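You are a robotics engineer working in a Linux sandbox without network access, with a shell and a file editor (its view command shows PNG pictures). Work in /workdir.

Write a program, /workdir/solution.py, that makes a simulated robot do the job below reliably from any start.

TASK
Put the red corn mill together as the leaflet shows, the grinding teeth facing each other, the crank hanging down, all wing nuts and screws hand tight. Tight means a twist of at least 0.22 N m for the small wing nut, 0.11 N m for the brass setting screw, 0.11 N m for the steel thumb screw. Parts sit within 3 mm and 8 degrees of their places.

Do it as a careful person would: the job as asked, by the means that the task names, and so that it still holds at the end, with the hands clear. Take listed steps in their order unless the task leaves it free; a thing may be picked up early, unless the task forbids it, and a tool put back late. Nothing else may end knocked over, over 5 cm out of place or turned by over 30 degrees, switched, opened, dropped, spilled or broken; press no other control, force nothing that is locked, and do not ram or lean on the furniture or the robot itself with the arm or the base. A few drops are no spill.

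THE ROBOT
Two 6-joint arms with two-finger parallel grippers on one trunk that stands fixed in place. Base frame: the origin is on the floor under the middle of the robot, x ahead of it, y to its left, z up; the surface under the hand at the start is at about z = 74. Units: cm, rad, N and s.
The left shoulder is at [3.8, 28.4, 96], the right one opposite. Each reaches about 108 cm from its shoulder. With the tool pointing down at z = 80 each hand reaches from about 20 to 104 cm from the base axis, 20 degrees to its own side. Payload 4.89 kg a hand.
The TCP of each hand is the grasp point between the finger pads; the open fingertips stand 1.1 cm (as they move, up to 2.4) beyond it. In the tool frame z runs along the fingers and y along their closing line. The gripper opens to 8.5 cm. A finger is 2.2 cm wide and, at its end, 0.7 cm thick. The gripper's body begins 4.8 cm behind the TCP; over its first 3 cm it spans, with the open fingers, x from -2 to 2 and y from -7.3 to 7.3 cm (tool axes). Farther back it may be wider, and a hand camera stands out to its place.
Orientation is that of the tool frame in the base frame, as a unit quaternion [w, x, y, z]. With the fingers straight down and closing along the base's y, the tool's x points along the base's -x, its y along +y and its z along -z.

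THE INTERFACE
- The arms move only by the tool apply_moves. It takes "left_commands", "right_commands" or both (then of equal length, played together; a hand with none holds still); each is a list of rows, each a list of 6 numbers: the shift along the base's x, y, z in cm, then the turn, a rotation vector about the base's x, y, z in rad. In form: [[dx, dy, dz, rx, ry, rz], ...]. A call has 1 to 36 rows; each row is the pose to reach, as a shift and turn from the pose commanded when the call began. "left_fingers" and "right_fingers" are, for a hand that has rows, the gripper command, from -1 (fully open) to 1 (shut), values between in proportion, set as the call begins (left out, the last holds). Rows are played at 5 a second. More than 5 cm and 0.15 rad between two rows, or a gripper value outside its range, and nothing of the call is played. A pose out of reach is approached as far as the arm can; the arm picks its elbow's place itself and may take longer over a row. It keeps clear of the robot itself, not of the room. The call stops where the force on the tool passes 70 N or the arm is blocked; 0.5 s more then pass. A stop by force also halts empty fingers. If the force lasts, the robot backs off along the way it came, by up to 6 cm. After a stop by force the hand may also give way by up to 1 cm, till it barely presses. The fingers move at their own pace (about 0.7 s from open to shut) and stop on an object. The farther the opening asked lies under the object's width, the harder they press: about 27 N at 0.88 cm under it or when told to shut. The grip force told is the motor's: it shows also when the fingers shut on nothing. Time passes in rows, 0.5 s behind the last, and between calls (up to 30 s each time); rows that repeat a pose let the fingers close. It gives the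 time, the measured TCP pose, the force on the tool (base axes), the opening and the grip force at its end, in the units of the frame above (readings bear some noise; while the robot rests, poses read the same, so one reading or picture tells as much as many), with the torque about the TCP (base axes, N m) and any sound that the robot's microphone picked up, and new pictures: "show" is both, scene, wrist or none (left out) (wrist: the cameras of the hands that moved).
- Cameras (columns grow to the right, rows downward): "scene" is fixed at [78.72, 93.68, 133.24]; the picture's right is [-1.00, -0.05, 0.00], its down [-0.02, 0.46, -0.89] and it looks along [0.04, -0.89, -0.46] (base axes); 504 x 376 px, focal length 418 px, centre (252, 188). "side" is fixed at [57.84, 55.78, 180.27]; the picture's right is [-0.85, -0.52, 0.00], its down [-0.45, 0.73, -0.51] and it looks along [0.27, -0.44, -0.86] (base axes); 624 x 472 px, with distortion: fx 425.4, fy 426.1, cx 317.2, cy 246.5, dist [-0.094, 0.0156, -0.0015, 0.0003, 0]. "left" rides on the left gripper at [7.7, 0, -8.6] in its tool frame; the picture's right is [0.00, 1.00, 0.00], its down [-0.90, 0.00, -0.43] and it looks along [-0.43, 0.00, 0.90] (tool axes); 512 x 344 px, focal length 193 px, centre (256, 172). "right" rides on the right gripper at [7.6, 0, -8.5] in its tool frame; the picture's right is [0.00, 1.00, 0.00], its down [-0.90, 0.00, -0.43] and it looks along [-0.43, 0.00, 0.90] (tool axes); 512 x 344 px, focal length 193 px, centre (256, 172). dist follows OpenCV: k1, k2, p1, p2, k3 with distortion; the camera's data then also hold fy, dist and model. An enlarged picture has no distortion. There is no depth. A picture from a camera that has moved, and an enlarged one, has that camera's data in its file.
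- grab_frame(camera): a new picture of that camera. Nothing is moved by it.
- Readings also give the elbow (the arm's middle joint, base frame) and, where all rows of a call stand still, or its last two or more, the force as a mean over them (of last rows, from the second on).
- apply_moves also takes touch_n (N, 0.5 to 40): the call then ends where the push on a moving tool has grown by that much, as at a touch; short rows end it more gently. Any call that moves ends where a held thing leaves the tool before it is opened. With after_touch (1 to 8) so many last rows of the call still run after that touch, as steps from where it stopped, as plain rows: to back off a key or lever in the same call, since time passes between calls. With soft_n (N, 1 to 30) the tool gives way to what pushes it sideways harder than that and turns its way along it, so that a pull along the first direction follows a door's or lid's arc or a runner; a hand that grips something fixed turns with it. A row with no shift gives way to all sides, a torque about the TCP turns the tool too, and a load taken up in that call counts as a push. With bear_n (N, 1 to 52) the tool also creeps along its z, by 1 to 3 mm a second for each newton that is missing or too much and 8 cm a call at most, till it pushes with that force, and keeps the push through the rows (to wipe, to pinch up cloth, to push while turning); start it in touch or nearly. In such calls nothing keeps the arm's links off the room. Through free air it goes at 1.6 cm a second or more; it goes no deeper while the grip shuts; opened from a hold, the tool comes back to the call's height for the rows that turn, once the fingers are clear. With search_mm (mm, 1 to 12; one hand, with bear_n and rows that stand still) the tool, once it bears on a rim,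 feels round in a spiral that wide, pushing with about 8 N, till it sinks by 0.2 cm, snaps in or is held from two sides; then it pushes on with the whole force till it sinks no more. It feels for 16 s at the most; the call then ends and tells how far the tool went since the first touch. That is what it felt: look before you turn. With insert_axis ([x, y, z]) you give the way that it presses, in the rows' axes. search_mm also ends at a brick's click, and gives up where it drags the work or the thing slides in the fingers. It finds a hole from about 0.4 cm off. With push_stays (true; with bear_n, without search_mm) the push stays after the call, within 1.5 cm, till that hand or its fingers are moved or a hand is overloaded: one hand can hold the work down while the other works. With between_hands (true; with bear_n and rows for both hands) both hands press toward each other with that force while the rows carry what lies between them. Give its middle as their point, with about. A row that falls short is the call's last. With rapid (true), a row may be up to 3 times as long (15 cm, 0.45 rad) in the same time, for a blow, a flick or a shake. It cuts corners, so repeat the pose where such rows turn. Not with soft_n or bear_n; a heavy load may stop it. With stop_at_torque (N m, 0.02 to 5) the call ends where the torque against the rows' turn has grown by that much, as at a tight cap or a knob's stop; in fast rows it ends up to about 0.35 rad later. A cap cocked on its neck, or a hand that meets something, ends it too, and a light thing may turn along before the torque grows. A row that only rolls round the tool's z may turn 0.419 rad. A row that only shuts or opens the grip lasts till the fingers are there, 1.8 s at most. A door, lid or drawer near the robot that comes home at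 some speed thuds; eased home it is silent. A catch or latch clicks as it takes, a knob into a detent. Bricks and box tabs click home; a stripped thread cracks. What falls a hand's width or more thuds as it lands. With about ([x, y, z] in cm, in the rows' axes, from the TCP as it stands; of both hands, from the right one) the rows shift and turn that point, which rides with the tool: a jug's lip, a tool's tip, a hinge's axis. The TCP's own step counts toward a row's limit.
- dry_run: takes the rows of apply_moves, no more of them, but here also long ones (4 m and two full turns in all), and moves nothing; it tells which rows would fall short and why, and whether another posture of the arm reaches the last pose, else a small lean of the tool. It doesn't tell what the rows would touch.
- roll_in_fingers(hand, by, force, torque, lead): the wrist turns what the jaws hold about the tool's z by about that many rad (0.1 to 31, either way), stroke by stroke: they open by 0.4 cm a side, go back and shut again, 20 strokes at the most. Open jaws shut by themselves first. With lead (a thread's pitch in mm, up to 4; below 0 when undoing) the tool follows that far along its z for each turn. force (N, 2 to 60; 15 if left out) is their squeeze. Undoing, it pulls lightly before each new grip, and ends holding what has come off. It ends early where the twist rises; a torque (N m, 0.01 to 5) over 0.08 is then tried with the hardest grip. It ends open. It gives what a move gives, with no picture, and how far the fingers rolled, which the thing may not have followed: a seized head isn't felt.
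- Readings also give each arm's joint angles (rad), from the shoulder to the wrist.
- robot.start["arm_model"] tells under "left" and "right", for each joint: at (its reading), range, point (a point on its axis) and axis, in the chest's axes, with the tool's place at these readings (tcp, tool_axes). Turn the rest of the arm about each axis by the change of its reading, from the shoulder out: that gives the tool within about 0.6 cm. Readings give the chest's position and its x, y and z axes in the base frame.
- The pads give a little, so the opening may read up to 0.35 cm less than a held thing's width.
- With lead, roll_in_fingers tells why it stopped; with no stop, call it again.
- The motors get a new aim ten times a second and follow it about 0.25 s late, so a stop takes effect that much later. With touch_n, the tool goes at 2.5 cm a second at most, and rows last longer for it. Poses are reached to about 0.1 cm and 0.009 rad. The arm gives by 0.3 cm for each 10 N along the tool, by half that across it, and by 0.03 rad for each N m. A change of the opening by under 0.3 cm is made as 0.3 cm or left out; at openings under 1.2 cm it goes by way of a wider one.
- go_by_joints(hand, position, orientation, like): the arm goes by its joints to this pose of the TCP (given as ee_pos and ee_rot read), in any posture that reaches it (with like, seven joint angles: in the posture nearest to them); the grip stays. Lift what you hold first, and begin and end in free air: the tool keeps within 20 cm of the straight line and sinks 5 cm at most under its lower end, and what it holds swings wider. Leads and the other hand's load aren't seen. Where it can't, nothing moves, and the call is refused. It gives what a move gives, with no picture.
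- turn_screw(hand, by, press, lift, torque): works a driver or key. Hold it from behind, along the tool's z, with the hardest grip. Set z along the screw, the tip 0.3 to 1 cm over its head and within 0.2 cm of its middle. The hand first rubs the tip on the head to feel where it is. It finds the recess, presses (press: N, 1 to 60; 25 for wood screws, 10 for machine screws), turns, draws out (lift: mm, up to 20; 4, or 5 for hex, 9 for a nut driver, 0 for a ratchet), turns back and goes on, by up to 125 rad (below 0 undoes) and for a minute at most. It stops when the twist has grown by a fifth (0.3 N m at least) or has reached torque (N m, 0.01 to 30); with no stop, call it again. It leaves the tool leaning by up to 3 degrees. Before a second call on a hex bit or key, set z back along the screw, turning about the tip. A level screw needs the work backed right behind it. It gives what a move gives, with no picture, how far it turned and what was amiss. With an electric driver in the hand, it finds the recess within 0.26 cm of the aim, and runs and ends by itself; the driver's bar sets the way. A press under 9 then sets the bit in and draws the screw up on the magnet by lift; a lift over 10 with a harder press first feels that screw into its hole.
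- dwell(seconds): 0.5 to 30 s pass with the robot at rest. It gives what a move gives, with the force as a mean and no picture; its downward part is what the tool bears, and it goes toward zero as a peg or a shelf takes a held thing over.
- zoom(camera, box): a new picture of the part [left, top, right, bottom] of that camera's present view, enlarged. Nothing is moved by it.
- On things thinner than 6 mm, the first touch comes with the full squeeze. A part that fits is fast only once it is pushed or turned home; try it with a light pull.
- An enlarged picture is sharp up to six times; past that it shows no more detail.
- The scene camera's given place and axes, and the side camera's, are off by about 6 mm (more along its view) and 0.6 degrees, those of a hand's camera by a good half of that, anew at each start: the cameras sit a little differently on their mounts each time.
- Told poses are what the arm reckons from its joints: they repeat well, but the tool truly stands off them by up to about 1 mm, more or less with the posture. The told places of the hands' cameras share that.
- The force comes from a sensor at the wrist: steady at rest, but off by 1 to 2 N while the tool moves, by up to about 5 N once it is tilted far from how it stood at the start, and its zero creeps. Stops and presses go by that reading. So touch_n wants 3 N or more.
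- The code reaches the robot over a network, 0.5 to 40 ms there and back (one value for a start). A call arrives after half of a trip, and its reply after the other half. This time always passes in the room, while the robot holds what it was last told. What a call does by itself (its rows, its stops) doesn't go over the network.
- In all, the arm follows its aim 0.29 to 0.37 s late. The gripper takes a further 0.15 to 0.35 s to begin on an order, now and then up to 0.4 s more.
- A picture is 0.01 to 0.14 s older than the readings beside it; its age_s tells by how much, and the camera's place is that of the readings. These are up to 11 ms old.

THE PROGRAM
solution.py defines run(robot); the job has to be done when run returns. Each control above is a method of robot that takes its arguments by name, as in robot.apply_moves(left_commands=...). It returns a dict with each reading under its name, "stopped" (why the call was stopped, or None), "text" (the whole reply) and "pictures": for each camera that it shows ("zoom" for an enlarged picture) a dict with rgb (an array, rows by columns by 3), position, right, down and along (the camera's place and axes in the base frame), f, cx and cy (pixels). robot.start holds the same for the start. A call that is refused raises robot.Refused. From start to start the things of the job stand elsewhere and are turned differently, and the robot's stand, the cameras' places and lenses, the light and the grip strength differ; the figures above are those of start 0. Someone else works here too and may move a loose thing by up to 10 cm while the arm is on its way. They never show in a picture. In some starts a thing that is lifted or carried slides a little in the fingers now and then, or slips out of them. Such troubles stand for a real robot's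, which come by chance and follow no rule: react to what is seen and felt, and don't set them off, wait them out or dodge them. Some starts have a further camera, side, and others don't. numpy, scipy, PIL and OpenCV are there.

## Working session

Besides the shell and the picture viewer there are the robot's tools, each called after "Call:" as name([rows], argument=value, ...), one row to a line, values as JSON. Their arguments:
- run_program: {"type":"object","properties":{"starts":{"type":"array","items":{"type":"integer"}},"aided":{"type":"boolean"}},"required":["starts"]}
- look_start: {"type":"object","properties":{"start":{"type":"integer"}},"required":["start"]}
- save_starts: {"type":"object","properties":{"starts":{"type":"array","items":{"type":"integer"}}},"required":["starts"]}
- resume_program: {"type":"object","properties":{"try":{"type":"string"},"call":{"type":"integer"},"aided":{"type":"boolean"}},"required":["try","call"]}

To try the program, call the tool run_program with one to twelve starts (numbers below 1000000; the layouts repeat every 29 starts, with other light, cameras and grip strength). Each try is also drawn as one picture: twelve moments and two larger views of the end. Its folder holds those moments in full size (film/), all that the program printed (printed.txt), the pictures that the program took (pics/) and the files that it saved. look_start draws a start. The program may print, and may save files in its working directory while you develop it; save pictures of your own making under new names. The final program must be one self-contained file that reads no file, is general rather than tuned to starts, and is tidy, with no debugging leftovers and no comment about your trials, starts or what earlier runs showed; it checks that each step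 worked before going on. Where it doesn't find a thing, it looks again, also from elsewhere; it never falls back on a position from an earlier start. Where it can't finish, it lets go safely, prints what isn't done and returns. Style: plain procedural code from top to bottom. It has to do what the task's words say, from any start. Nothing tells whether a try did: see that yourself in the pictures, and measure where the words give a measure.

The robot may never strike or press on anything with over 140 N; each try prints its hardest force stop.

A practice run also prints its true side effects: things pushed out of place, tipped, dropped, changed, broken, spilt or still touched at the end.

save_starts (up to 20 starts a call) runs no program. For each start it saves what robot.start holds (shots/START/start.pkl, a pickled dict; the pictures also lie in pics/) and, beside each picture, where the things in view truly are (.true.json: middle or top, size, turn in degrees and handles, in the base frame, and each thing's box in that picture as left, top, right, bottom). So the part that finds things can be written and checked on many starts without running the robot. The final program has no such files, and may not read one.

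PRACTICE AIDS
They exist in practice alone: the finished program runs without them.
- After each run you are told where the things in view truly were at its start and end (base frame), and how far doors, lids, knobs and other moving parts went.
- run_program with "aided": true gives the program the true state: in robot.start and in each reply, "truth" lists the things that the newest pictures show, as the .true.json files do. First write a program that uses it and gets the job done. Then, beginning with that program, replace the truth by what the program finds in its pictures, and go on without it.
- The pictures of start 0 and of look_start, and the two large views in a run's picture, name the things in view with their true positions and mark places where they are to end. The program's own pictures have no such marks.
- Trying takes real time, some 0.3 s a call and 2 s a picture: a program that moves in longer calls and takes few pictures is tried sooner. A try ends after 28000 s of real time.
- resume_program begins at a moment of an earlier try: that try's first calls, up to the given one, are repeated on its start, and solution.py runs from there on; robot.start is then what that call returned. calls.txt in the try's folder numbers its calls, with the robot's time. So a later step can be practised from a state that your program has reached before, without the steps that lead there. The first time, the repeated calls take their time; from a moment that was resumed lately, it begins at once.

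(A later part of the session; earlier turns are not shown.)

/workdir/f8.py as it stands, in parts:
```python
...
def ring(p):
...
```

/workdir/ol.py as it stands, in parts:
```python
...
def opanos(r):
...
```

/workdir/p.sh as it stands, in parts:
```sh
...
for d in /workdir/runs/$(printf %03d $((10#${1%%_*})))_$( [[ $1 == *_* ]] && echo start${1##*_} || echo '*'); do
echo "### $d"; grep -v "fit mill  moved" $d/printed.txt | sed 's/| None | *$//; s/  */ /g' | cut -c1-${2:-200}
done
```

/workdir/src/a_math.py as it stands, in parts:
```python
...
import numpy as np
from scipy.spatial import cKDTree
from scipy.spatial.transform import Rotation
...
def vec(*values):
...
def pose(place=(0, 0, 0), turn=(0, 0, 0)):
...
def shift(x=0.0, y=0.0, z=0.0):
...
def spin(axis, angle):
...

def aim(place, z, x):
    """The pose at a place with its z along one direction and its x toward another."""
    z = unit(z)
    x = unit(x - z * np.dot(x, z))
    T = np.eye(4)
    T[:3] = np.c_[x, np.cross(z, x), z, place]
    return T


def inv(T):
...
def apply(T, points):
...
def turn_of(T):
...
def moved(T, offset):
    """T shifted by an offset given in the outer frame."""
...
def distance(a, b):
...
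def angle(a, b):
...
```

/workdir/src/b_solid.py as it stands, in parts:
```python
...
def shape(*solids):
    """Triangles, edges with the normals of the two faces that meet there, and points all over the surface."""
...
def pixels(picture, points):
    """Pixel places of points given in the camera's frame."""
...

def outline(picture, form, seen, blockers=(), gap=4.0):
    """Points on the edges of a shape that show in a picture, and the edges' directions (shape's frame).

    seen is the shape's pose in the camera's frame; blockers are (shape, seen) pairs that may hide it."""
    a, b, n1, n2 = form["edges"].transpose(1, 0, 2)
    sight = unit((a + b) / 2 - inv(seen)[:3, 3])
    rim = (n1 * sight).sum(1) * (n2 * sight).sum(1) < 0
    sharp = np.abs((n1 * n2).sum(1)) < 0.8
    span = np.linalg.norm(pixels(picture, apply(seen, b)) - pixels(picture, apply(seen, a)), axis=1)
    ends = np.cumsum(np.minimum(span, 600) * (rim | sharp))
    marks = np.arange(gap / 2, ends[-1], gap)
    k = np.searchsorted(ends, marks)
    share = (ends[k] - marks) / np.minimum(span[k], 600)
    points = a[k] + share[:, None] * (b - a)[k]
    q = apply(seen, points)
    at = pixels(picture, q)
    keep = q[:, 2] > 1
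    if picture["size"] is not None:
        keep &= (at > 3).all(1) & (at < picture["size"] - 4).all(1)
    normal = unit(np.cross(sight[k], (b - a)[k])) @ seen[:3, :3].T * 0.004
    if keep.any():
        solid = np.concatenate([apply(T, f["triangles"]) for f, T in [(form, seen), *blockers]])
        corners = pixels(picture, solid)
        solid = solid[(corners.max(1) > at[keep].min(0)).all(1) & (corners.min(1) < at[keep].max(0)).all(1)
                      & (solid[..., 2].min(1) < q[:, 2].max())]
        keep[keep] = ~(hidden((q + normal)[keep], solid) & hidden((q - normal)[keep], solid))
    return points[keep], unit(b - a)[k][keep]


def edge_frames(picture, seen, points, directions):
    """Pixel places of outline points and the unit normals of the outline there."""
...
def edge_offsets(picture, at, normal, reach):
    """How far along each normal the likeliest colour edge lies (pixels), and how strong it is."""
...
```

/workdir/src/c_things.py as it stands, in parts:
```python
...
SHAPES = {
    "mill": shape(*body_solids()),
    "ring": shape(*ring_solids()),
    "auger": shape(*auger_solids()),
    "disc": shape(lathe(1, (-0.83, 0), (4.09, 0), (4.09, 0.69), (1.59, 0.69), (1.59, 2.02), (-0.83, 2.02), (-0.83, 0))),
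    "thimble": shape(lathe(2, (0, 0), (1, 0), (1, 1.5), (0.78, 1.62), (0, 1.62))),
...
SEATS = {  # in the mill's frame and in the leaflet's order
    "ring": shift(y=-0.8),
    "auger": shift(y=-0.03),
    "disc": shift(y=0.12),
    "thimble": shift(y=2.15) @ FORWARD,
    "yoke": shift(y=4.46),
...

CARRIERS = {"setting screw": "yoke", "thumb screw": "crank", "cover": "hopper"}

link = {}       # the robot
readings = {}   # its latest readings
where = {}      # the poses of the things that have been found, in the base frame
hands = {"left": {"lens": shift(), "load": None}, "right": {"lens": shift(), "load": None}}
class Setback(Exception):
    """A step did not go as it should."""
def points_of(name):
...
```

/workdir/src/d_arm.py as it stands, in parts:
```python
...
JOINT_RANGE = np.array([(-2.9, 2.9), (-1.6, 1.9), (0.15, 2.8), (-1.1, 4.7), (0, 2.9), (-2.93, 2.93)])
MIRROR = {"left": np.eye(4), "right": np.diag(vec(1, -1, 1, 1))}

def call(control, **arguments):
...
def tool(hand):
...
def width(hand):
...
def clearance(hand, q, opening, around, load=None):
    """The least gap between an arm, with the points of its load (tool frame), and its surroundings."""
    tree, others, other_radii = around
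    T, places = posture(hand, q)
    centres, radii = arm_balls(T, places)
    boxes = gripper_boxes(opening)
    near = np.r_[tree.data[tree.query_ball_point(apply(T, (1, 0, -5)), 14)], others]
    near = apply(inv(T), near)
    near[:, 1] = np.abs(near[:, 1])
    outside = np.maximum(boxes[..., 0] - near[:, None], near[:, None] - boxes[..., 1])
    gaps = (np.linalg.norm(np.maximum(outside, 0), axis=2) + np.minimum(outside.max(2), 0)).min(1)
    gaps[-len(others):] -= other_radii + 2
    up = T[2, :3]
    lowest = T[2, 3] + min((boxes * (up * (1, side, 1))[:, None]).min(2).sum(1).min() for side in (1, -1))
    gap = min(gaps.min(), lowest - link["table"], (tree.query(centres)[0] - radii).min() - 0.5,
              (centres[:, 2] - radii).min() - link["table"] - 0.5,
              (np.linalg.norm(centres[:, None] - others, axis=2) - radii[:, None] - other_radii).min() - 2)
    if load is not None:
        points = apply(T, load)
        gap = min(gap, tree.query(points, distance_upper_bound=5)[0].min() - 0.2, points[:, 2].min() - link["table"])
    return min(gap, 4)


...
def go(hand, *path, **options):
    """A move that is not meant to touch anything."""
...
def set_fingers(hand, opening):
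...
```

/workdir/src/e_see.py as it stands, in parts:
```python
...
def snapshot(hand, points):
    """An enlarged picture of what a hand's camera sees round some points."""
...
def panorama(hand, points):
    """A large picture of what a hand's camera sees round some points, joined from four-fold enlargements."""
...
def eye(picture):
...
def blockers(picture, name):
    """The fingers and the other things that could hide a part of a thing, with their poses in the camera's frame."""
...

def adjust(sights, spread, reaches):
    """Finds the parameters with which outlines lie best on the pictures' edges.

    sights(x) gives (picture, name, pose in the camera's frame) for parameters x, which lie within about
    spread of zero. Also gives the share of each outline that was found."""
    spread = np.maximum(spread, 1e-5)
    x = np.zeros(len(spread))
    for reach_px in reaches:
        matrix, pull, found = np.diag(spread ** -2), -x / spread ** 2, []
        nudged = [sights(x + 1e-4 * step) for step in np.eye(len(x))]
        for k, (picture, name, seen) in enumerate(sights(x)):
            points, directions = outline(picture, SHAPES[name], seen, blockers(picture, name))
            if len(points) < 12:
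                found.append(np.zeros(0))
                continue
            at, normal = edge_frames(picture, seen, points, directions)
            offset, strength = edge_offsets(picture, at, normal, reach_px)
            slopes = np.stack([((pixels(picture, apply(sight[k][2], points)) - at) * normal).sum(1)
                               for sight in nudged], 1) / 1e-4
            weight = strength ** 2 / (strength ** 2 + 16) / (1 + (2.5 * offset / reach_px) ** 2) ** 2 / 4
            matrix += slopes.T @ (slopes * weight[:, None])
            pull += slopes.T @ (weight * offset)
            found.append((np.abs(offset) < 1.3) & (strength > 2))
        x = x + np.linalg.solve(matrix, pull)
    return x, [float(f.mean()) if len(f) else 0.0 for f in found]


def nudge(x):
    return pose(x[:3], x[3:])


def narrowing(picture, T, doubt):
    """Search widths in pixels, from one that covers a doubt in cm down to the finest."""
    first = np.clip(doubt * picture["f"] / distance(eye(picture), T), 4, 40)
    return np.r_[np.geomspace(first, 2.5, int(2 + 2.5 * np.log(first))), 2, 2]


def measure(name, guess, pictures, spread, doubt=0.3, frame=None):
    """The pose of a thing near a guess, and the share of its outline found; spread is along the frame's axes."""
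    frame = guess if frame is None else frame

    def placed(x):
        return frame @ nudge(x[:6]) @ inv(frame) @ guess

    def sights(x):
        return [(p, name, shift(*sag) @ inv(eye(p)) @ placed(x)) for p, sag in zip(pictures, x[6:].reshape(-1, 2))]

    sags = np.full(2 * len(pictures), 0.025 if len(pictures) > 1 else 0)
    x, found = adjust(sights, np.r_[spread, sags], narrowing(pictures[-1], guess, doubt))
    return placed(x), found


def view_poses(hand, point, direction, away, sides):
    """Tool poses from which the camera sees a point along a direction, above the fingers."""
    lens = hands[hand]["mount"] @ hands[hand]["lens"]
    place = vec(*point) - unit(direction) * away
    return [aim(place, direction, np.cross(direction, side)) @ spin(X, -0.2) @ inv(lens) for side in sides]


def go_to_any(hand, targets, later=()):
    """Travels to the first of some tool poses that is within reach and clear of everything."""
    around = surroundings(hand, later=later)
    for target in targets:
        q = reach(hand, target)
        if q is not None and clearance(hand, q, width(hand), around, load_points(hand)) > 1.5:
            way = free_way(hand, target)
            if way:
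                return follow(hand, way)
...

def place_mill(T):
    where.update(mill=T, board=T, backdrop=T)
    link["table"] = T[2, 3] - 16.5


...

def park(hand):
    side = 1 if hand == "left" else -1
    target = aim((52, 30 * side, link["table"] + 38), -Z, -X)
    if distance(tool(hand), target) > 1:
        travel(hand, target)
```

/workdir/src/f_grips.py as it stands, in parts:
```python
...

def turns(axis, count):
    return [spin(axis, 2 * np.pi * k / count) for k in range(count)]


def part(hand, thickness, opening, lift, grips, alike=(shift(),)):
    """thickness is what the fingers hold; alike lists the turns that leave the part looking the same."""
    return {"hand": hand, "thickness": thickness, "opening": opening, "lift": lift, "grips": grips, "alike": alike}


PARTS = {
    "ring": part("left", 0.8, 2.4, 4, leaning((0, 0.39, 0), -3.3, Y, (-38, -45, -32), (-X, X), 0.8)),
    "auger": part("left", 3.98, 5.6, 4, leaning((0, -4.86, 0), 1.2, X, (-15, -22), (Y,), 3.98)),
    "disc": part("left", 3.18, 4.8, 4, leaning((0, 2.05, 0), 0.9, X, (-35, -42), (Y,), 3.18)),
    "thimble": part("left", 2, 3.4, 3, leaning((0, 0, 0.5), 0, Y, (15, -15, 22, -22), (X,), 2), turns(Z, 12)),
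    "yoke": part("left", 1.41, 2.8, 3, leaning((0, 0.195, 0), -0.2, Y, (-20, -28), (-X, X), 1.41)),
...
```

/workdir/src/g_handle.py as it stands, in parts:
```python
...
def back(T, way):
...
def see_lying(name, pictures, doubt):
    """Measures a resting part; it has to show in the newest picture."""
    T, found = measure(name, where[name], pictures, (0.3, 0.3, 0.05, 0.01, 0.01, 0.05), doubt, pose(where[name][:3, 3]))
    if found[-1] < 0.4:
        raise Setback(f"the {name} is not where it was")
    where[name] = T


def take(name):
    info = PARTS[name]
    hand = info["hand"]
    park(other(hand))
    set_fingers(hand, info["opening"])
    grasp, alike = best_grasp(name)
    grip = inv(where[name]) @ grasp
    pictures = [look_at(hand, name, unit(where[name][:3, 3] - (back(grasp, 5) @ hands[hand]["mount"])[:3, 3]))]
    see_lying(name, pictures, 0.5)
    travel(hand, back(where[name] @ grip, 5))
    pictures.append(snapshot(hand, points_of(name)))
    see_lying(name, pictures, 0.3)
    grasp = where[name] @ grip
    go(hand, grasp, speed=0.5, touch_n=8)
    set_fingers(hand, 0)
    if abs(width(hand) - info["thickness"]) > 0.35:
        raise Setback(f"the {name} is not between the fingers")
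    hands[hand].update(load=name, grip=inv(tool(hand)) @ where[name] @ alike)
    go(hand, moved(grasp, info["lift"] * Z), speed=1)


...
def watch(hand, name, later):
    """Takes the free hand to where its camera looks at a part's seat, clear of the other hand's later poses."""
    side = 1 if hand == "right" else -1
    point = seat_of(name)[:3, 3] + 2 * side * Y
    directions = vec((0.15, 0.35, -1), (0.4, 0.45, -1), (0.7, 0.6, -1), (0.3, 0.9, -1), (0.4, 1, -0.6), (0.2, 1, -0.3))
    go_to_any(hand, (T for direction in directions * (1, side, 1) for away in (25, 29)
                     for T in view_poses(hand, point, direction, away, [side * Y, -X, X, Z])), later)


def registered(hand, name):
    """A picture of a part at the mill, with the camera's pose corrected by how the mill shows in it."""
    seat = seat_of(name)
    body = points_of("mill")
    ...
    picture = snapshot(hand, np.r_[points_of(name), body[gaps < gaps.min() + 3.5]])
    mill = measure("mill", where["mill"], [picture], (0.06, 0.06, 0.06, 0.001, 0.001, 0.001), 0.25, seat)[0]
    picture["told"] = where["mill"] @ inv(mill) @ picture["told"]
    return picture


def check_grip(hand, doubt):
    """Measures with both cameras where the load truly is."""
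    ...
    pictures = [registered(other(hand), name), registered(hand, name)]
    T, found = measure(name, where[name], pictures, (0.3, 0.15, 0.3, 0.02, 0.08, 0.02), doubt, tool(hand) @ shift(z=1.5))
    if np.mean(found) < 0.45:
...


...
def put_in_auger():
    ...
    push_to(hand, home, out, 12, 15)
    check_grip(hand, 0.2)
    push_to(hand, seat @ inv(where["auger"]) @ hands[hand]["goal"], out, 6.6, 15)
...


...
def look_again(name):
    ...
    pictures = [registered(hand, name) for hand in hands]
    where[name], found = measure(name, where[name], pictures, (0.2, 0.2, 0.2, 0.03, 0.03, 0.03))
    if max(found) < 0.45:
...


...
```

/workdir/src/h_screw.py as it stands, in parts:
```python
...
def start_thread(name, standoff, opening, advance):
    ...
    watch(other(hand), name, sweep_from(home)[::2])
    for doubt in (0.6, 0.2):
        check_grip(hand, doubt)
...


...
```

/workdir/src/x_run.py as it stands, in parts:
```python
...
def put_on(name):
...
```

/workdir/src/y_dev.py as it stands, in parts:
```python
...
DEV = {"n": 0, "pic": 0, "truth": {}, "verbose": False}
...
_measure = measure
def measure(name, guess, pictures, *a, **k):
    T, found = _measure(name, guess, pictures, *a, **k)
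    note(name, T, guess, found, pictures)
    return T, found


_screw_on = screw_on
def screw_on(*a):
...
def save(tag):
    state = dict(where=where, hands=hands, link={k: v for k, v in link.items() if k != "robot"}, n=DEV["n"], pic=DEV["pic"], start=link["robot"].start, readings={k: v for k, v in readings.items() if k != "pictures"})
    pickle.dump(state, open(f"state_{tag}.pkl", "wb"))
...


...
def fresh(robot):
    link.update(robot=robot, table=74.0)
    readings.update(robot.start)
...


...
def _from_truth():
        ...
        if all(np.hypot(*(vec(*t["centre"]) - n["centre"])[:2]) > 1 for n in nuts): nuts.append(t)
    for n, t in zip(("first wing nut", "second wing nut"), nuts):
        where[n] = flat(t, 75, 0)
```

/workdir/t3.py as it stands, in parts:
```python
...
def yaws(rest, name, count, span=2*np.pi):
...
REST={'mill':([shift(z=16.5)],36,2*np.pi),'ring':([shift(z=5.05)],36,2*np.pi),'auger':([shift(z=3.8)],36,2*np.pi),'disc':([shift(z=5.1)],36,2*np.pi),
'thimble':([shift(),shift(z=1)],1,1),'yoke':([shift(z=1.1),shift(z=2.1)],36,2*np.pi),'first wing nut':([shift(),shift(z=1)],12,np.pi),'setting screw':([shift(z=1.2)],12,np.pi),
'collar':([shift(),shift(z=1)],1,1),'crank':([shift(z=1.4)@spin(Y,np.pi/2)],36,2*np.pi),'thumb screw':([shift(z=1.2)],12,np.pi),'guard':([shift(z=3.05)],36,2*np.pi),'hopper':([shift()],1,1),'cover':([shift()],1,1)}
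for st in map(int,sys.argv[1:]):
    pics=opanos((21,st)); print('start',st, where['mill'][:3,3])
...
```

```bash
cd /workdir && rm -f src/b_old.py.bak && mv src/b_old.py ./b_old.py && python3 - <<'EOF'
s=open('/workdir/src/e_see.py').read()
a=s.index('def adjust('); b=s.index('def view_poses(')
new='''def nudge(x):
    return pose(x[:3], x[3:6])


def edge_maps(picture, slack):
    """For eight directions, how much likelier than round about an edge lies within slack pixels; and the maps' scale."""
    scale = 2 ** -max(0, np.round(2 * np.log2(slack / 2)) / 2)
    if scale not in picture["maps"]:
        image = cv2.resize(picture["image"], None, fx=scale, fy=scale, interpolation=cv2.INTER_AREA)
        gx, gy = cv2.Sobel(image, -1, 1, 0) / 4, cv2.Sobel(image, -1, 0, 1) / 4
        xx, xy, yy = (gx * gx).sum(2), (gx * gy).sum(2), (gy * gy).sum(2)
        strength, direction = (xx + yy) / (xx + yy + 30), np.arctan2(2 * xy, xx - yy) / 2
        cross = cv2.getStructuringElement(cv2.MORPH_CROSS, (3, 3))
        maps = [cv2.dilate(strength * np.cos(direction - np.float32(k * np.pi / 8)) ** 12, cross) for k in range(8)]
        picture["maps"][scale] = np.pad([m - 0.7 * cv2.blur(m, (21, 21)) for m in maps], ((0, 0), (1, 1), (1, 1)))
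    return picture["maps"][scale], scale


def slopes_of(points, frame):
    """How points move with each of three shifts along and three turns about a frame's axes (6 x points x 3)."""
    axes = frame[:3, :3].T[:, None]
    return np.r_[np.broadcast_to(axes, (3, *points.shape)), np.cross(axes, points - frame[:3, 3])]


def match(picture, name, T, frame, changes, step, hiders=()):
    """How well a thing's outline lies on a picture's edges, to within about step, for many changes of its pose."""
    view = inv(eye(picture))
    per_cm = picture["f"] / max(apply(view @ T, SHAPES[name]["points"])[:, 2].mean(), 3)
    points, directions = outline(picture, SHAPES[name], view @ T, hiders, max(2, 0.5 * step * per_cm), margin=-500)
    if len(points) < 8:
        return np.zeros(len(changes))
    some = np.linspace(0, len(points) - 1, min(len(points), 80)).astype(int)
    normal = edge_frames(picture, view @ T, points[some], directions[some])[1]
    bins = np.round(np.arctan2(normal[:, 1], normal[:, 0]) * 8 / np.pi).astype(np.int32) % 8
    maps, scale = edge_maps(picture, 0.7 * step * per_cm)
    seen = apply(view @ T, points[some])
    x, y, z = np.float32(changes) @ np.float32(slopes_of(seen, view @ frame).transpose(2, 0, 1)) + np.float32(seen.T[:, None])
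    z = np.float32(picture["f"] * scale) / np.maximum(z, 1)
    middle = np.float32((picture["centre"] + 0.5) * scale + 1)
    column = np.clip(x * z + middle[0], 0, maps.shape[2] - 1).astype(np.int32)
    row = np.clip(y * z + middle[1], 0, maps.shape[1] - 1).astype(np.int32)
    return maps.ravel()[(bins * maps.shape[1] + row) * maps.shape[2] + column].mean(1)


def home_in(name, placed, frame, pictures, spread):
    """Tries many changes of a pose in ever narrower boxes; gives the best one and how well it matches."""
    chance, x, box = np.random.default_rng(1), np.zeros(6), 2.5 * spread
    sway = np.linalg.norm(slopes_of(apply(placed(x), SHAPES[name]["points"]), frame), axis=2).mean(1)
    hiders = [blockers(picture, name) for picture in pictures]
    while True:
        step = max((box * sway).max() / 3.5, 0.09)
        changes = np.r_[np.zeros((1, 6)), chance.triangular(-1, 0, 1, (4000, 6)) * box * 1.3]
        scores = np.mean([match(picture, name, placed(x), moved(frame, frame[:3, :3] @ x[:3]), changes, step, hidden_by)
                          for picture, hidden_by in zip(pictures, hiders)], 0)
        best = (scores - 0.003 * (((x + changes) / spread) ** 2).sum(1)).argmax()
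        x = x + changes[best]
        if step < 0.1:
            return x, scores[best]
        box = np.minimum(box, 0.6 * (box * sway).max() / sway)


def measure(name, guess, pictures, spread, frame=None):
    """Finds the pose near a guess at which a thing's outline lies best on the pictures' edges.

    spread tells how far off the guess may be along and about the frame's axes. Also gives the share of the outline
    that is found in each picture, and how well it matches over all."""
    frame, spread = guess if frame is None else frame, vec(*spread)

    def placed(x):
        return frame @ nudge(x) @ inv(frame) @ guess

    x, score = home_in(name, placed, frame, pictures, spread)
    sags = np.full(2 * len(pictures), 0.025 if len(pictures) > 1 else 1e-5)
    x, stiffness = np.r_[x, 0 * sags], np.r_[spread, sags] ** -2
    for search in (0.12, 0.08, 0.05, 0.03, 0.01, 0.01):
        matrix, pull, found = np.diag(stiffness), -x * stiffness, []
        for k, picture in enumerate(pictures):
            view = shift(*x[6 + 2 * k:8 + 2 * k]) @ inv(eye(picture))
            seen = view @ placed(x)
            points, directions = outline(picture, SHAPES[name], seen, blockers(picture, name))
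            if len(points) < 12:
                found.append(0.0)
                continue
            at, normal = edge_frames(picture, seen, points, directions)
            points = apply(seen, points)
            reach_px = max(2, search * picture["f"] / points[:, 2].mean())
            offset, strength = edge_offsets(picture, at, normal, reach_px)
            moves = np.zeros((len(x), *points.shape))
            moves[:6] = slopes_of(points, view @ moved(frame, frame[:3, :3] @ x[:3]))
            moves[6 + 2 * k:8 + 2 * k] = np.eye(2, 3)[:, None]
            slopes = ((pixels(picture, points + 1e-4 * moves) - at) * normal).sum(2) / 1e-4
            weight = strength ** 2 / (strength ** 2 + 16) / (1 + (2.5 * offset / reach_px) ** 2) ** 2 / 4
            matrix += (slopes * weight) @ slopes.T
            pull += slopes @ (weight * offset)
            found.append(float(np.mean((np.abs(offset) < 1.3) & (strength > 2))))
        x = x + np.linalg.solve(matrix, pull)
    return placed(x), found, score


'''
s=s[:a]+new+s[b:]
a=s.index('def place_mill('); b=s.index('def park(')
s=s[:a]+s[b:]
open('/workdir/src/e_see.py','w').write(s)
s=open('/workdir/src/b_solid.py').read()
s=s.replace('''    keep = q[:, 2] > 1
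    if picture["size"] is not None:
        keep &= (at > 3).all(1) & (at < picture["size"] - 4).all(1)
''','''    keep = (q[:, 2] > 1) & (at > margin).all(1) & (at < picture["size"] - 1 - margin).all(1)
''').replace('blockers=(), gap=4.0):','blockers=(), gap=4.0, margin=3):')
open('/workdir/src/b_solid.py','w').write(s)
s=open('/workdir/src/a_math.py').read()
s=s.replace('from scipy.spatial import cKDTree','from scipy.optimize import least_squares\nfrom scipy.spatial import cKDTree')
open('/workdir/src/a_math.py','w').write(s)
s=open('/workdir/src/y_dev.py').read()
s=s.replace('''    T, found = _measure(name, guess, pictures, *a, **k)
    note(name, T, guess, found, pictures)
    return T, found''','''    T, found, score = _measure(name, guess, pictures, *a, **k)
    note(name, T, guess, found + [score], pictures)
    return T, found, score''')
open('/workdir/src/y_dev.py','w').write(s)
EOF
cat > src/f_find.py <<'EOF'
# ---------------------------------------------------------------- finding things

def grid(low, high, step):
    return np.stack(np.meshgrid(*[np.arange(a, b + 1e-6, step) for a, b in zip(low, high)]), -1).reshape(-1, len(low))


def middle_of(name, T):
    return apply(T, SHAPES[name]["points"].mean(0))


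def candidates(name, rests, pictures, low, high, step):
    """The likeliest poses of a thing that rests in one of some ways in a rectangle of the table, best first."""
    count = np.ceil((high - low) / 26)
    cell = (high - low) / count
    changes = np.pad(grid(-cell / 2, cell / 2, step), ((0, 0), (0, 4)))
    options = []
    for middle in low + (grid((0, 0), count - 1, 1) + 0.5) * cell:
        for rest in rests:
            T = moved(rest, (*middle - middle_of(name, rest)[:2], link["table"]))
            scores = np.mean([match(picture, name, T, shift(), changes, step) for picture in pictures], 0)
            for _ in range(3):
                best = scores.argmax()
                options.append((scores[best], moved(T, changes[best, :3])))
                scores[np.abs(changes - changes[best]).max(1) < 2] = -1
    return [T for _, T in sorted(options, key=lambda option: -option[0])]


def spot(name, rests, pictures, low, high):
    """Where a thing shows best in some pictures, apart from the places that other things take, and how well."""
    points = SHAPES[name]["points"]
    step = np.clip(np.linalg.norm(points - points.mean(0), axis=1).max() / 11, 0.25, 0.9)
    taken = cKDTree(np.concatenate([np.zeros((1, 3))] + [points_of(t) for t in where if t in (*SEATS, "mill") and t != name]))
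    tried, fits = [], []
    for T in candidates(name, rests, pictures, vec(*low), vec(*high), step):
        free = np.mean(taken.query(apply(T, points), distance_upper_bound=1)[0] < 0.35) < 0.2
        if free and all(distance(T, U) > 1.5 * step or angle(T, U) > 0.3 for U in tried):
            tried.append(T)
            T, _, score = measure(name, T, pictures, (step / 2, step / 2, 0.1, 0.02, 0.02, 0.06), pose(middle_of(name, T)))
            fits.append((T, score))
            if len(fits) == 8:
                break
    return max(fits, key=lambda fit: fit[1], default=(None, 0))


def place_mill(T):
    where.update(mill=T, board=T, backdrop=T)
    link["table"] = T[2, 3] - 16.5


def calibrate(pictures):
    """Works out the mill's pose, and how the cameras truly sit on the hands, from how the mill shows in pictures."""
    mill, points = where["mill"], SHAPES["mill"]["points"]
    points = points[points[:, 2] > -4][::40]
    for picture in pictures:
        if "mill" not in picture:
            T, found, _ = measure("mill", mill, [picture], (0.5, 0.5, 0.5, 0.015, 0.015, 0.015), mill @ shift(y=-4))
            picture["mill"] = pixels(picture, apply(inv(eye(picture)) @ T, points)) if found[0] > 0.55 else None
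    pictures = [picture for picture in pictures if picture["mill"] is not None]
    spread = np.r_[2, 2, 2, 0.01, 0.01, 0.1, np.tile((0.35, 0.35, 0.35, 0.006, 0.006, 0.006), 2), [0.04] * 3 * len(pictures)]

    def misfit(x):
        lenses = {"left": nudge(x[6:12]), "right": nudge(x[12:18])}
        errors = [pixels(p, apply(inv(moved(p["told"], sag) @ lenses[p["hand"]]) @ mill @ nudge(x), points)) - p["mill"]
                  for p, sag in zip(pictures, x[18:].reshape(-1, 3))]
        return np.r_[np.ravel(errors), x / spread]

    x = least_squares(misfit, 0 * spread, x_scale=spread).x
    hands["left"]["lens"], hands["right"]["lens"] = nudge(x[6:12]), nudge(x[12:18])
    place_mill(mill @ nudge(x))
    return [picture["hand"] for picture in pictures]
EOF
cat > t4.py <<'EOF'
exec(open('/workdir/t3.py').read().split('for st in map')[0])
LOG=[]
def note(name,T,guess,found,pics): LOG.append((T,found))
for st in map(int,sys.argv[1:]):
    pics=opanos((21,st)); truth=dict(where); where.clear(); lens={h:hands[h]['lens'] for h in hands}
    for h in hands: hands[h]['lens']=shift()
    link['table']=74
    print('start',st)
    for name in ('mill','hopper','cover','crank','auger','ring','disc','guard','yoke','collar','thimble','thumb screw','setting screw','first wing nut','second wing nut'):
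        rests,n,span=REST[name.replace('second','first')]; t=time.time(); LOG.clear()
        T,score=spot(name,[r for rest in rests for r in yaws(rest,name,n,span)],pics,(60,-58),(110,48))
        out=[]
        for U,f in sorted(LOG,key=lambda l:-l[1][2])[:5]:
            d=min(distance(U,truth[k]) for k in truth if SHAPES[k] is SHAPES[name])
            out.append(f"{f[2]:.2f}{'*%.1f'%d if d<1.5 else '@%.0f,%.0f'%(U[0,3],U[1,3])} {f[0]:.2f} {f[1]:.2f} |")
        where[name]=T
        print(f"{name[:9]:9s} {time.time()-t:.0f}s", ' '.join(out))
        if name=='mill':
            place_mill(T); LOG.clear(); calibrate(pics); print([np.round(l[1],2) for l in LOG], where['mill'][:3,3], truth['mill'][:3,3])
            if st!=5:
                place_mill(truth['mill'])
                for h in hands: hands[h]['lens']=lens[h]
EOF
python3 t4.py 4 5
```

```text
start 4
mill      26s 0.43*0.4 0.77 0.67 | 0.43*0.4 0.76 0.60 | 0.42*0.3 0.76 0.60 | 0.19@85,-12 0.37 0.22 | 0.18@86,-12 0.38 0.26 |
[array([0.78, 0.44]), array([0.88, 0.47])] [85.499  0.645 90.64 ] [85.526  0.419 90.522]
hopper    2s 0.33*0.2 0.47 0.72 | 0.11@82,22 0.19 0.35 | 0.11@91,-1 0.14 0.22 | 0.11@97,30 0.27 0.26 | 0.10@77,22 0.15 0.23 |
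cover     1s 0.39*0.3 0.87 0.90 | 0.28@98,5 0.14 0.00 | 0.12@76,22 0.20 0.25 | 0.11@84,30 0.12 0.32 | 0.11@81,30 0.17 0.33 |
crank     4s 0.48*0.2 0.89 0.79 | 0.18@87,16 0.38 0.36 | 0.18@88,23 0.21 0.26 | 0.17@64,-28 0.29 0.26 | 0.15@72,15 0.22 0.32 |
auger     15s 0.38*0.3 0.82 0.88 | 0.24@70,24 0.49 0.57 | 0.22@70,24 0.44 0.57 | 0.19@70,26 0.38 0.44 | 0.18@70,32 0.35 0.53 |
ring      5s 0.42*1.1 0.74 0.73 | 0.42*0.3 0.73 0.71 | 0.30*0.3 0.25 0.51 | 0.29@81,29 0.66 0.64 | 0.25@81,28 0.70 0.51 |
disc      5s 0.38*0.3 0.76 0.70 | 0.26*1.0 0.64 0.48 | 0.20@102,27 0.12 0.55 | 0.15@59,31 0.23 0.25 | 0.08@79,-17 0.15 0.21 |
guard     3s 0.41*0.3 0.84 0.51 | 0.32@70,9 0.63 0.51 | 0.16@71,6 0.21 0.38 | 0.12@63,4 0.11 0.17 | 0.11@63,-16 0.11 0.08 |
yoke      9s 0.48*0.3 0.91 0.83 | 0.39*0.3 0.82 0.73 | 0.33*1.2 0.94 0.40 | 0.32*1.2 0.81 0.38 | 0.32@66,2 0.43 0.39 |
collar    1s 0.41*0.3 0.90 0.90 | 0.22@75,-12 0.48 0.42 | 0.15@82,21 0.22 0.38 | 0.00*1.1 0.00 0.00 | 0.00@109,18 0.00 0.00 |
thimble   1s 0.49*0.2 0.54 0.88 | 0.17@81,21 0.34 0.54 | 0.00@109,17 0.00 0.00 | 0.00@102,11 0.00 0.00 | 0.00@108,18 0.00 0.00 |
thumb scr 3s 0.35*0.2 0.37 0.90 | 0.00@102,37 0.00 0.00 | 0.00@102,37 0.00 0.00 | 0.00@102,27 0.00 0.00 | 0.00@102,28 0.00 0.00 |
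setting s 3s 0.31*0.2 0.74 0.75 | 0.00@102,44 0.00 0.00 | 0.00@108,47 0.00 0.00 | 0.00@102,27 0.00 0.00 | 0.00@102,37 0.00 0.00 |
first win 6s 0.39*0.3 0.64 0.57 | 0.34*0.3 0.63 0.52 | 0.24*0.3 0.59 0.50 | 0.22*0.3 0.54 0.46 | 0.00@109,17 0.00 0.00 |
second wi 5s 0.34*0.3 0.63 0.52 | 0.23*0.4 0.55 0.49 | 0.00@109,17 0.00 0.00 | 0.00@102,30 0.00 0.00 | 0.00@109,18 0.00 0.00 |
start 5
mill      27s 0.26*1.3 0.20 0.83 | 0.26*0.3 0.64 0.27 | 0.16*0.6 0.23 0.29 | 0.16*0.3 0.21 0.31 | 0.14@86,-12 0.27 0.22 |
[array([0.75, 0.42]), array([0.85, 0.47])] [85.54   0.049 90.348] [85.873  0.392 90.148]
hopper    2s 0.36*0.5 0.59 0.62 | 0.16@91,-1 0.26 0.16 | 0.15@96,-18 0.41 0.10 | 0.14@104,11 0.43 0.33 | 0.11@102,27 0.15 0.30 |
cover     1s 0.40*0.4 0.77 0.84 | 0.32@98,4 0.27 0.00 | 0.11@84,29 0.13 0.37 | 0.11@102,6 0.21 0.00 | 0.11@81,29 0.22 0.33 |
crank     4s 0.51*0.4 0.63 0.90 | 0.49*0.4 0.67 0.92 | 0.26@66,-22 0.38 0.58 | 0.24@69,-23 0.32 0.48 | 0.18@66,29 0.25 0.36 |
auger     14s 0.39*0.4 0.75 0.92 | 0.25@70,23 0.44 0.62 | 0.17@114,27 0.24 0.25 | 0.15@70,38 0.33 0.39 | 0.00@103,24 0.00 0.00 |
ring      5s 0.44*0.5 0.74 0.80 | 0.44*0.4 0.77 0.75 | 0.43*0.4 0.78 0.75 | 0.38@70,-23 0.10 0.98 | 0.38@71,-23 0.13 0.98 |
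disc      5s 0.39*0.4 0.90 0.80 | 0.30@70,-23 0.09 0.82 | 0.27*0.4 0.70 0.54 | 0.26@59,44 0.58 0.05 | 0.16@59,40 0.58 0.05 |
guard     4s 0.45*0.3 0.75 0.81 | 0.44*0.2 0.64 0.73 | 0.34@71,8 0.48 0.59 | 0.23@70,27 0.31 0.46 | 0.23@70,32 0.35 0.54 |
yoke      9s 0.48*0.4 0.99 0.87 | 0.43*0.4 0.83 0.79 | 0.43*0.4 0.83 0.79 | 0.34*1.3 0.92 0.39 | 0.19@60,43 0.29 0.25 |
collar    1s 0.46*0.3 0.78 0.89 | 0.17@71,25 0.59 0.59 | 0.15@82,22 0.31 0.62 | 0.00*1.2 0.00 0.00 | 0.00@108,13 0.00 0.00 |
thimble   1s 0.49*0.3 0.92 0.97 | 0.30@101,-17 0.00 0.22 | 0.28@102,-18 0.00 0.09 | 0.23@67,6 0.00 0.00 | 0.23@81,20 0.47 0.39 |
thumb scr 3s 0.38*0.2 0.36 0.84 | 0.00@103,34 0.00 0.00 | 0.00@106,12 0.00 0.00 | 0.00@103,40 0.00 0.00 | 0.00@103,41 0.00 0.00 |
setting s 3s 0.38*0.4 0.82 0.84 | 0.19@79,-5 0.25 0.48 | 0.00@105,42 0.00 0.00 | 0.00@101,8 0.00 0.00 | 0.00@104,40 0.00 0.00 |
first win 6s 0.38*0.4 0.88 0.83 | 0.36*0.4 0.82 0.68 | 0.23*0.4 0.51 0.62 | 0.22@88,37 0.33 0.69 | 0.00@108,12 0.00 0.00 |
second wi 6s 0.36*0.4 0.82 0.68 | 0.25*0.4 0.55 0.51 | 0.22@88,37 0.33 0.69 | 0.00@108,12 0.00 0.00 | 0.00@107,12 0.00 0.00 |
```

```bash
cd /workdir && python3 - <<'EOF'
s=open('/workdir/src/e_see.py').read()
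s=s.replace('''* maps.shape[2] + column].mean(1)''','''* maps.shape[2] + column].sum(1) / (len(some) + 8)''')
s=s.replace('''    sags = np.full(2 * len(pictures), 0.025 if len(pictures) > 1 else 1e-5)
''','''    sags = np.repeat([0.0013 * distance(eye(picture), guess) for picture in pictures], 2) * (len(pictures) > 1) + 1e-5
''')
s=s.replace('''def park(hand):
    side = 1 if hand == "left" else -1
    target = aim((52, 30 * side, link["table"] + 38), -Z, -X)''','''def park(hand):
    target = aim((52, 30 * SIDE[hand], link["table"] + 38), -Z, -X)''')
open('/workdir/src/e_see.py','w').write(s)
s=open('/workdir/src/d_arm.py').read()
s=s.replace('''MIRROR = {"left"''','''SIDE = {"left": 1, "right": -1}
MIRROR = {"left"''')
s=s.replace('''    gap = min(gaps.min(), lowest - link["table"], (tree.query(centres)[0] - radii).min() - 0.5,
              (centres[:, 2] - radii).min() - link["table"] - 0.5,''','''    floor = link["table"] + link["headroom"]
    gap = min(gaps.min(), lowest - floor, (tree.query(centres)[0] - radii).min() - 0.5,
              (centres[:, 2] - radii).min() - floor - 0.5,''')
open('/workdir/src/d_arm.py','w').write(s)
s=open('/workdir/src/g_handle.py').read()
s=s.replace('''T, found = measure(name, where[name], pictures, (0.3, 0.3, 0.05, 0.01, 0.01, 0.05), doubt, pose(where[name][:3, 3]))''','''T, found, _ = measure(name, where[name], pictures, (doubt, doubt, 0.08, 0.015, 0.015, 0.05), pose(middle_of(name, where[name])))''')
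s=s.replace('see_lying(name, pictures, 0.5)','see_lying(name, pictures, 0.25)').replace('see_lying(name, pictures, 0.3)','see_lying(name, pictures, 0.15)')
s=s.replace('(0.06, 0.06, 0.06, 0.001, 0.001, 0.001), 0.25, seat)','(0.06, 0.06, 0.06, 0.001, 0.001, 0.001), seat)')
s=s.replace('T, found = measure(name, where[name], pictures, (0.3, 0.15, 0.3, 0.02, 0.08, 0.02), doubt, tool(hand) @ shift(z=1.5))','T, found, _ = measure(name, where[name], pictures, (doubt, 0.1, doubt, 0.02, doubt / 4, 0.02), tool(hand) @ shift(z=1.5))')
s=s.replace('for doubt in (0.6, 0.2):','for doubt in (0.35, 0.15):').replace('check_grip(hand, 0.2)','check_grip(hand, 0.15)')
s=s.replace('where[name], found = measure(name, where[name], pictures, (0.2, 0.2, 0.2, 0.03, 0.03, 0.03))','where[name], found, _ = measure(name, where[name], pictures, (0.15, 0.15, 0.15, 0.03, 0.03, 0.03))')
s=s.replace('''    side = 1 if hand == "right" else -1
''','''    side = -SIDE[hand]
''')
open('/workdir/src/g_handle.py','w').write(s)
s=open('/workdir/src/h_screw.py').read()
s=s.replace('for doubt in (0.6, 0.2):','for doubt in (0.35, 0.15):')
open('/workdir/src/h_screw.py','w').write(s)
s=open('/workdir/src/y_dev.py').read()
s=s.replace('link.update(robot=robot, table=74.0)','link.update(robot=robot, table=74.0, headroom=12)')
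s=s.replace('''    note(name, T, guess, found + [score], pictures)
''','''    if not DEV.get("quiet"): note(name, T, guess, found + [score], pictures)
''')
s=s.replace('''_screw_on = screw_on''','''_spot = spot
def spot(name, rests, pictures, *a):
    DEV["quiet"] = True
    T, score = _spot(name, rests, pictures, *a)
    DEV["quiet"] = False
    print(f"  #{DEV['n']} spot {name}", None if T is None else (T[:3, 3].round(1), turn_of(T).round(2)), round(float(score), 2))
    return T, score


_screw_on = screw_on''')
s=s.replace('''link={k: v for k, v in link.items() if k != "robot"}''','''link={k: v for k, v in link.items() if k != "robot"}''')
open('/workdir/src/y_dev.py','w').write(s)
EOF
cat >> src/f_find.py <<'EOF'


def overview(station, low, high):
    """Pictures of a rectangle of the table from both hands, which stand at one of several pairs of stations."""
    point, direction, away = STATIONS[station]
    for hand, side in SIDE.items():
        point_here = vec(point[0], point[1] * side, link["table"])
        go_to_any(hand, (T for farther in (0, -5, 5) for T in view_poses(
            hand, point_here, vec(*direction) * (1, side, 1), away + farther, [-X, side * Y, -side * Y])))
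    corners = [(x, y, link["table"] + z) for x in (low[0], high[0]) for y in (low[1], high[1]) for z in (0, 8)]
    return [panorama(hand, corners) for hand in hands]


def turned_round(name, rests):
    """Resting poses in steps round the vertical, without those that look alike."""
    poses = []
    for rest in rests:
        for turn in turns(Z, 36):
            T = turn @ rest
            if not any(abs(T[2, 3] - U[2, 3]) < 0.1 and looks_alike(name, T, U, 0.1) for U in poses):
                poses.append(T)
    return poses


def looks_alike(name, a, b, tolerance):
    """Whether a thing turned like a looks as it does turned like b."""
    turn = (inv(a) @ b)[:3, :3]
    alike = np.array(ALIKE.get(name, [shift()]))[:, :3, :3]
    return bool(((alike * turn).sum((1, 2)) > 1 + 2 * np.cos(tolerance)).any())


def survey():
    """Finds the mill, checks the cameras against it, and then finds the parts."""
    for station in range(len(STATIONS)):
        pictures = overview(station, *TABLE)
        T, score = spot("mill", turned_round("mill", [shift(z=16.5)]), pictures[:1], *TABLE)
        if score > 0.25:
            break
    else:
        raise Setback("the mill is not to be seen")
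    place_mill(T)
    calibrate(pictures)
    views = list(pictures)
    for hand, side in SIDE.items():
        body = points_of("mill")
        for direction, up in (((0.8, -0.5, -0.8), -Y), ((0.1, -0.35, -1), -X), ((0.25, -1, -0.55), Y), ((0.5, -0.7, -0.55), Z)):
            go_to_any(hand, [T for away in (24, 28, 33) for T in view_poses(
                hand, apply(where["mill"], (0, -4, 1)), vec(*direction) * (1, side, 1), away, [up * (1, side, 1), Z, -X])])
            views.append(snapshot(hand, body[body[:, 2] > where["mill"][2, 3] - 4]))
        park(hand)
    if min(map(calibrate(views).count, hands)) < 3:
        raise Setback("the mill does not show clearly")
    for name, rests in LAID_OUT.items():
        T, score = spot(name, turned_round(name, rests), pictures, *TABLE)
        if score > 0.22:
            where[name] = T
            if name + " holder" in SHAPES:
                where[name + " holder"] = T
    link["headroom"] = 0


def search(name, near):
    """Looks for a part from one pair of stations after another: round a place, and then all over the table."""
    areas = ([] if near is None else [(near[:2] - 13, near[:2] + 13)]) + [TABLE]
    for low, high in areas:
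        for station in range(len(STATIONS)):
            T, score = spot(name, turned_round(name, LAID_OUT[name]), overview(station, low, high), low, high)
            if score > 0.24:
                where[name] = T
                return
    raise Setback(f"the {name} is not to be seen")
EOF
python3 - <<'EOF'
s=open('/workdir/src/f_find.py').read()
s=s.replace('''def grid(low''','''TABLE = (60, -58), (110, 48)  # the corners of the part of the table that the hands can work on
STATIONS = [((84, 6), (0.45, -0.3, -1), 58), ((88, 14), (0.12, -0.1, -1), 48), ((84, 10), (0.3, -0.9, -1), 56)]


def grid(low''',1)
open('/workdir/src/f_find.py','w').write(s)
s=open('/workdir/src/f_grips.py').read()
a=s.index('def turns('); b=s.index('def part(')
turns=s[a:b]; s=s[:a]+s[b:]
open('/workdir/src/f_grips.py','w').write(s)
s=open('/workdir/src/a_math.py').read()
s=s.replace('def aim(',turns+'def aim(')
open('/workdir/src/a_math.py','w').write(s)
s=open('/workdir/src/c_things.py').read()
s=s.replace('''CARRIERS =''','''ALIKE = {"thimble": turns(Z, 36), "collar": turns(Z, 36), "hopper": turns(Z, 36), "cover": turns(Z, 36),
         "first wing nut": turns(Z, 2), "second wing nut": turns(Z, 2), "setting screw": turns(Z, 2),
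         "thumb screw": turns(Z, 2)}
LAID_OUT = {  # how the parts stand on the table, on a board or in their holders, the most distinct ones first
    "hopper": [shift(), shift(z=1)],
    "cover": [shift(), shift(z=1)],
    "crank": [shift(z=z) @ spin(Y, np.pi / 2) for z in (1.4, 2.4)],
    "auger": [shift(z=3.8)],
    "ring": [shift(z=5.05)],
    "disc": [shift(z=5.1)],
    "guard": [shift(z=3.05)],
    "yoke": [shift(z=1.1), shift(z=2.1)],
    "collar": [shift(), shift(z=1)],
    "thimble": [shift(), shift(z=1)],
    "thumb screw": [shift(z=1.2)],
    "setting screw": [shift(z=1.2)],
    "first wing nut": [shift(), shift(z=1)],
    "second wing nut": [shift(), shift(z=1)],
}
CARRIERS =''')
open('/workdir/src/c_things.py','w').write(s)
EOF
cat >> src/f_find.py <<'EOF'


def roughness(picture, T, y):
    """How much the brightness flickers round a face of the ring."""
    a = np.linspace(0, 2 * np.pi, 400)
    at = pixels(picture, apply(inv(eye(picture)) @ T, np.c_[3.4 * np.cos(a), np.full(400, y), 3.4 * np.sin(a)]))
    light = cv2.remap(picture["image"][..., 0], np.float32(at[None]), None, cv2.INTER_LINEAR)[0]
    return float(np.percentile(np.abs(light[4:] - light[:-4]) / (light[4:] + light[:-4] + 6), 40))
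EOF
cat > x1.py <<'EOF'

def run(robot):
    fresh(robot)
    survey()
    if where["ring"][1, 1] < 0: where["ring"] = where["ring holder"] = where["ring"] @ shift(y=0.69) @ spin(Z, np.pi)
    save("cal")
    for name in SEATS:
        hand = PARTS[name]["hand"]
        for attempt in range(4):
            try:
                if name not in where: search(name, None)
                if not hands[hand]["load"]:
                    take(name)
                put_on(name)
                break
            except Setback as trouble:
                print("!! SETBACK", name, trouble, "width", width(hand), "at", tool(hand)[:3, 3], "call", DEV["n"])
                save("trouble%d" % DEV["n"])
                call("dwell", seconds=2); call("grab_frame", camera="scene")
                print([(t["name"], t["centre"], t["yaw"]) for t in readings["truth"] if name.split()[-1] in t["name"]])
                if "not where it was" in str(trouble) or "is not between" in str(trouble):
                    set_fingers(hand, PARTS[name]["opening"]); go(hand, back(tool(hand), 5))
                    search(name, where.pop(name)[:3, 3])
                else:
                    return
        else:
            return
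        save(name.split()[0])
    park("right"); park("left")
    print("ALL DONE")
EOF
cat >> src/y_dev.py <<'EOF'


import sys, io
class Tee:
    """all output goes to log.txt; only the last few short lines are printed"""
    def __init__(self): self.f = open("log.txt", "w"); self.out = sys.stdout
    def write(self, s): self.f.write(s); self.f.flush()
    def flush(self): pass
def logged(run):
    def wrapped(robot):
        sys.stdout = tee = Tee()
        try: run(robot)
        except Exception: traceback.print_exc(file=tee)
        sys.stdout = tee.out
        lines = [l for l in open("log.txt").read().split("\n") if l.startswith(("!!", "ALL", "Trace", "not done")) or "Error" in l]
        print("\n".join(l[:150] for l in lines[-6:]))
    return wrapped
EOF
echo 'run = logged(run)' > xz.py; sed -i 's|\$d/printed.txt|$( [ -f $d/log.txt ] \&\& echo $d/log.txt \|\| echo $d/printed.txt)|' p.sh; cat p.sh; ./mk.sh x1.py xz.py
```

```text
#!/bin/bash
# prints of a run without the mill's registrations: p.sh RUN[_startN] [width]
for d in /workdir/runs/$(printf %03d $((10#${1%%_*})))_$( [[ $1 == *_* ]] && echo start${1##*_} || echo '*'); do
echo "### $d"; grep -v "fit mill  moved" $( [ -f $d/log.txt ] && echo $d/log.txt || echo $d/printed.txt) | sed 's/| None | *$//; s/  */ /g' | cut -c1-${2:-200}
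done
```

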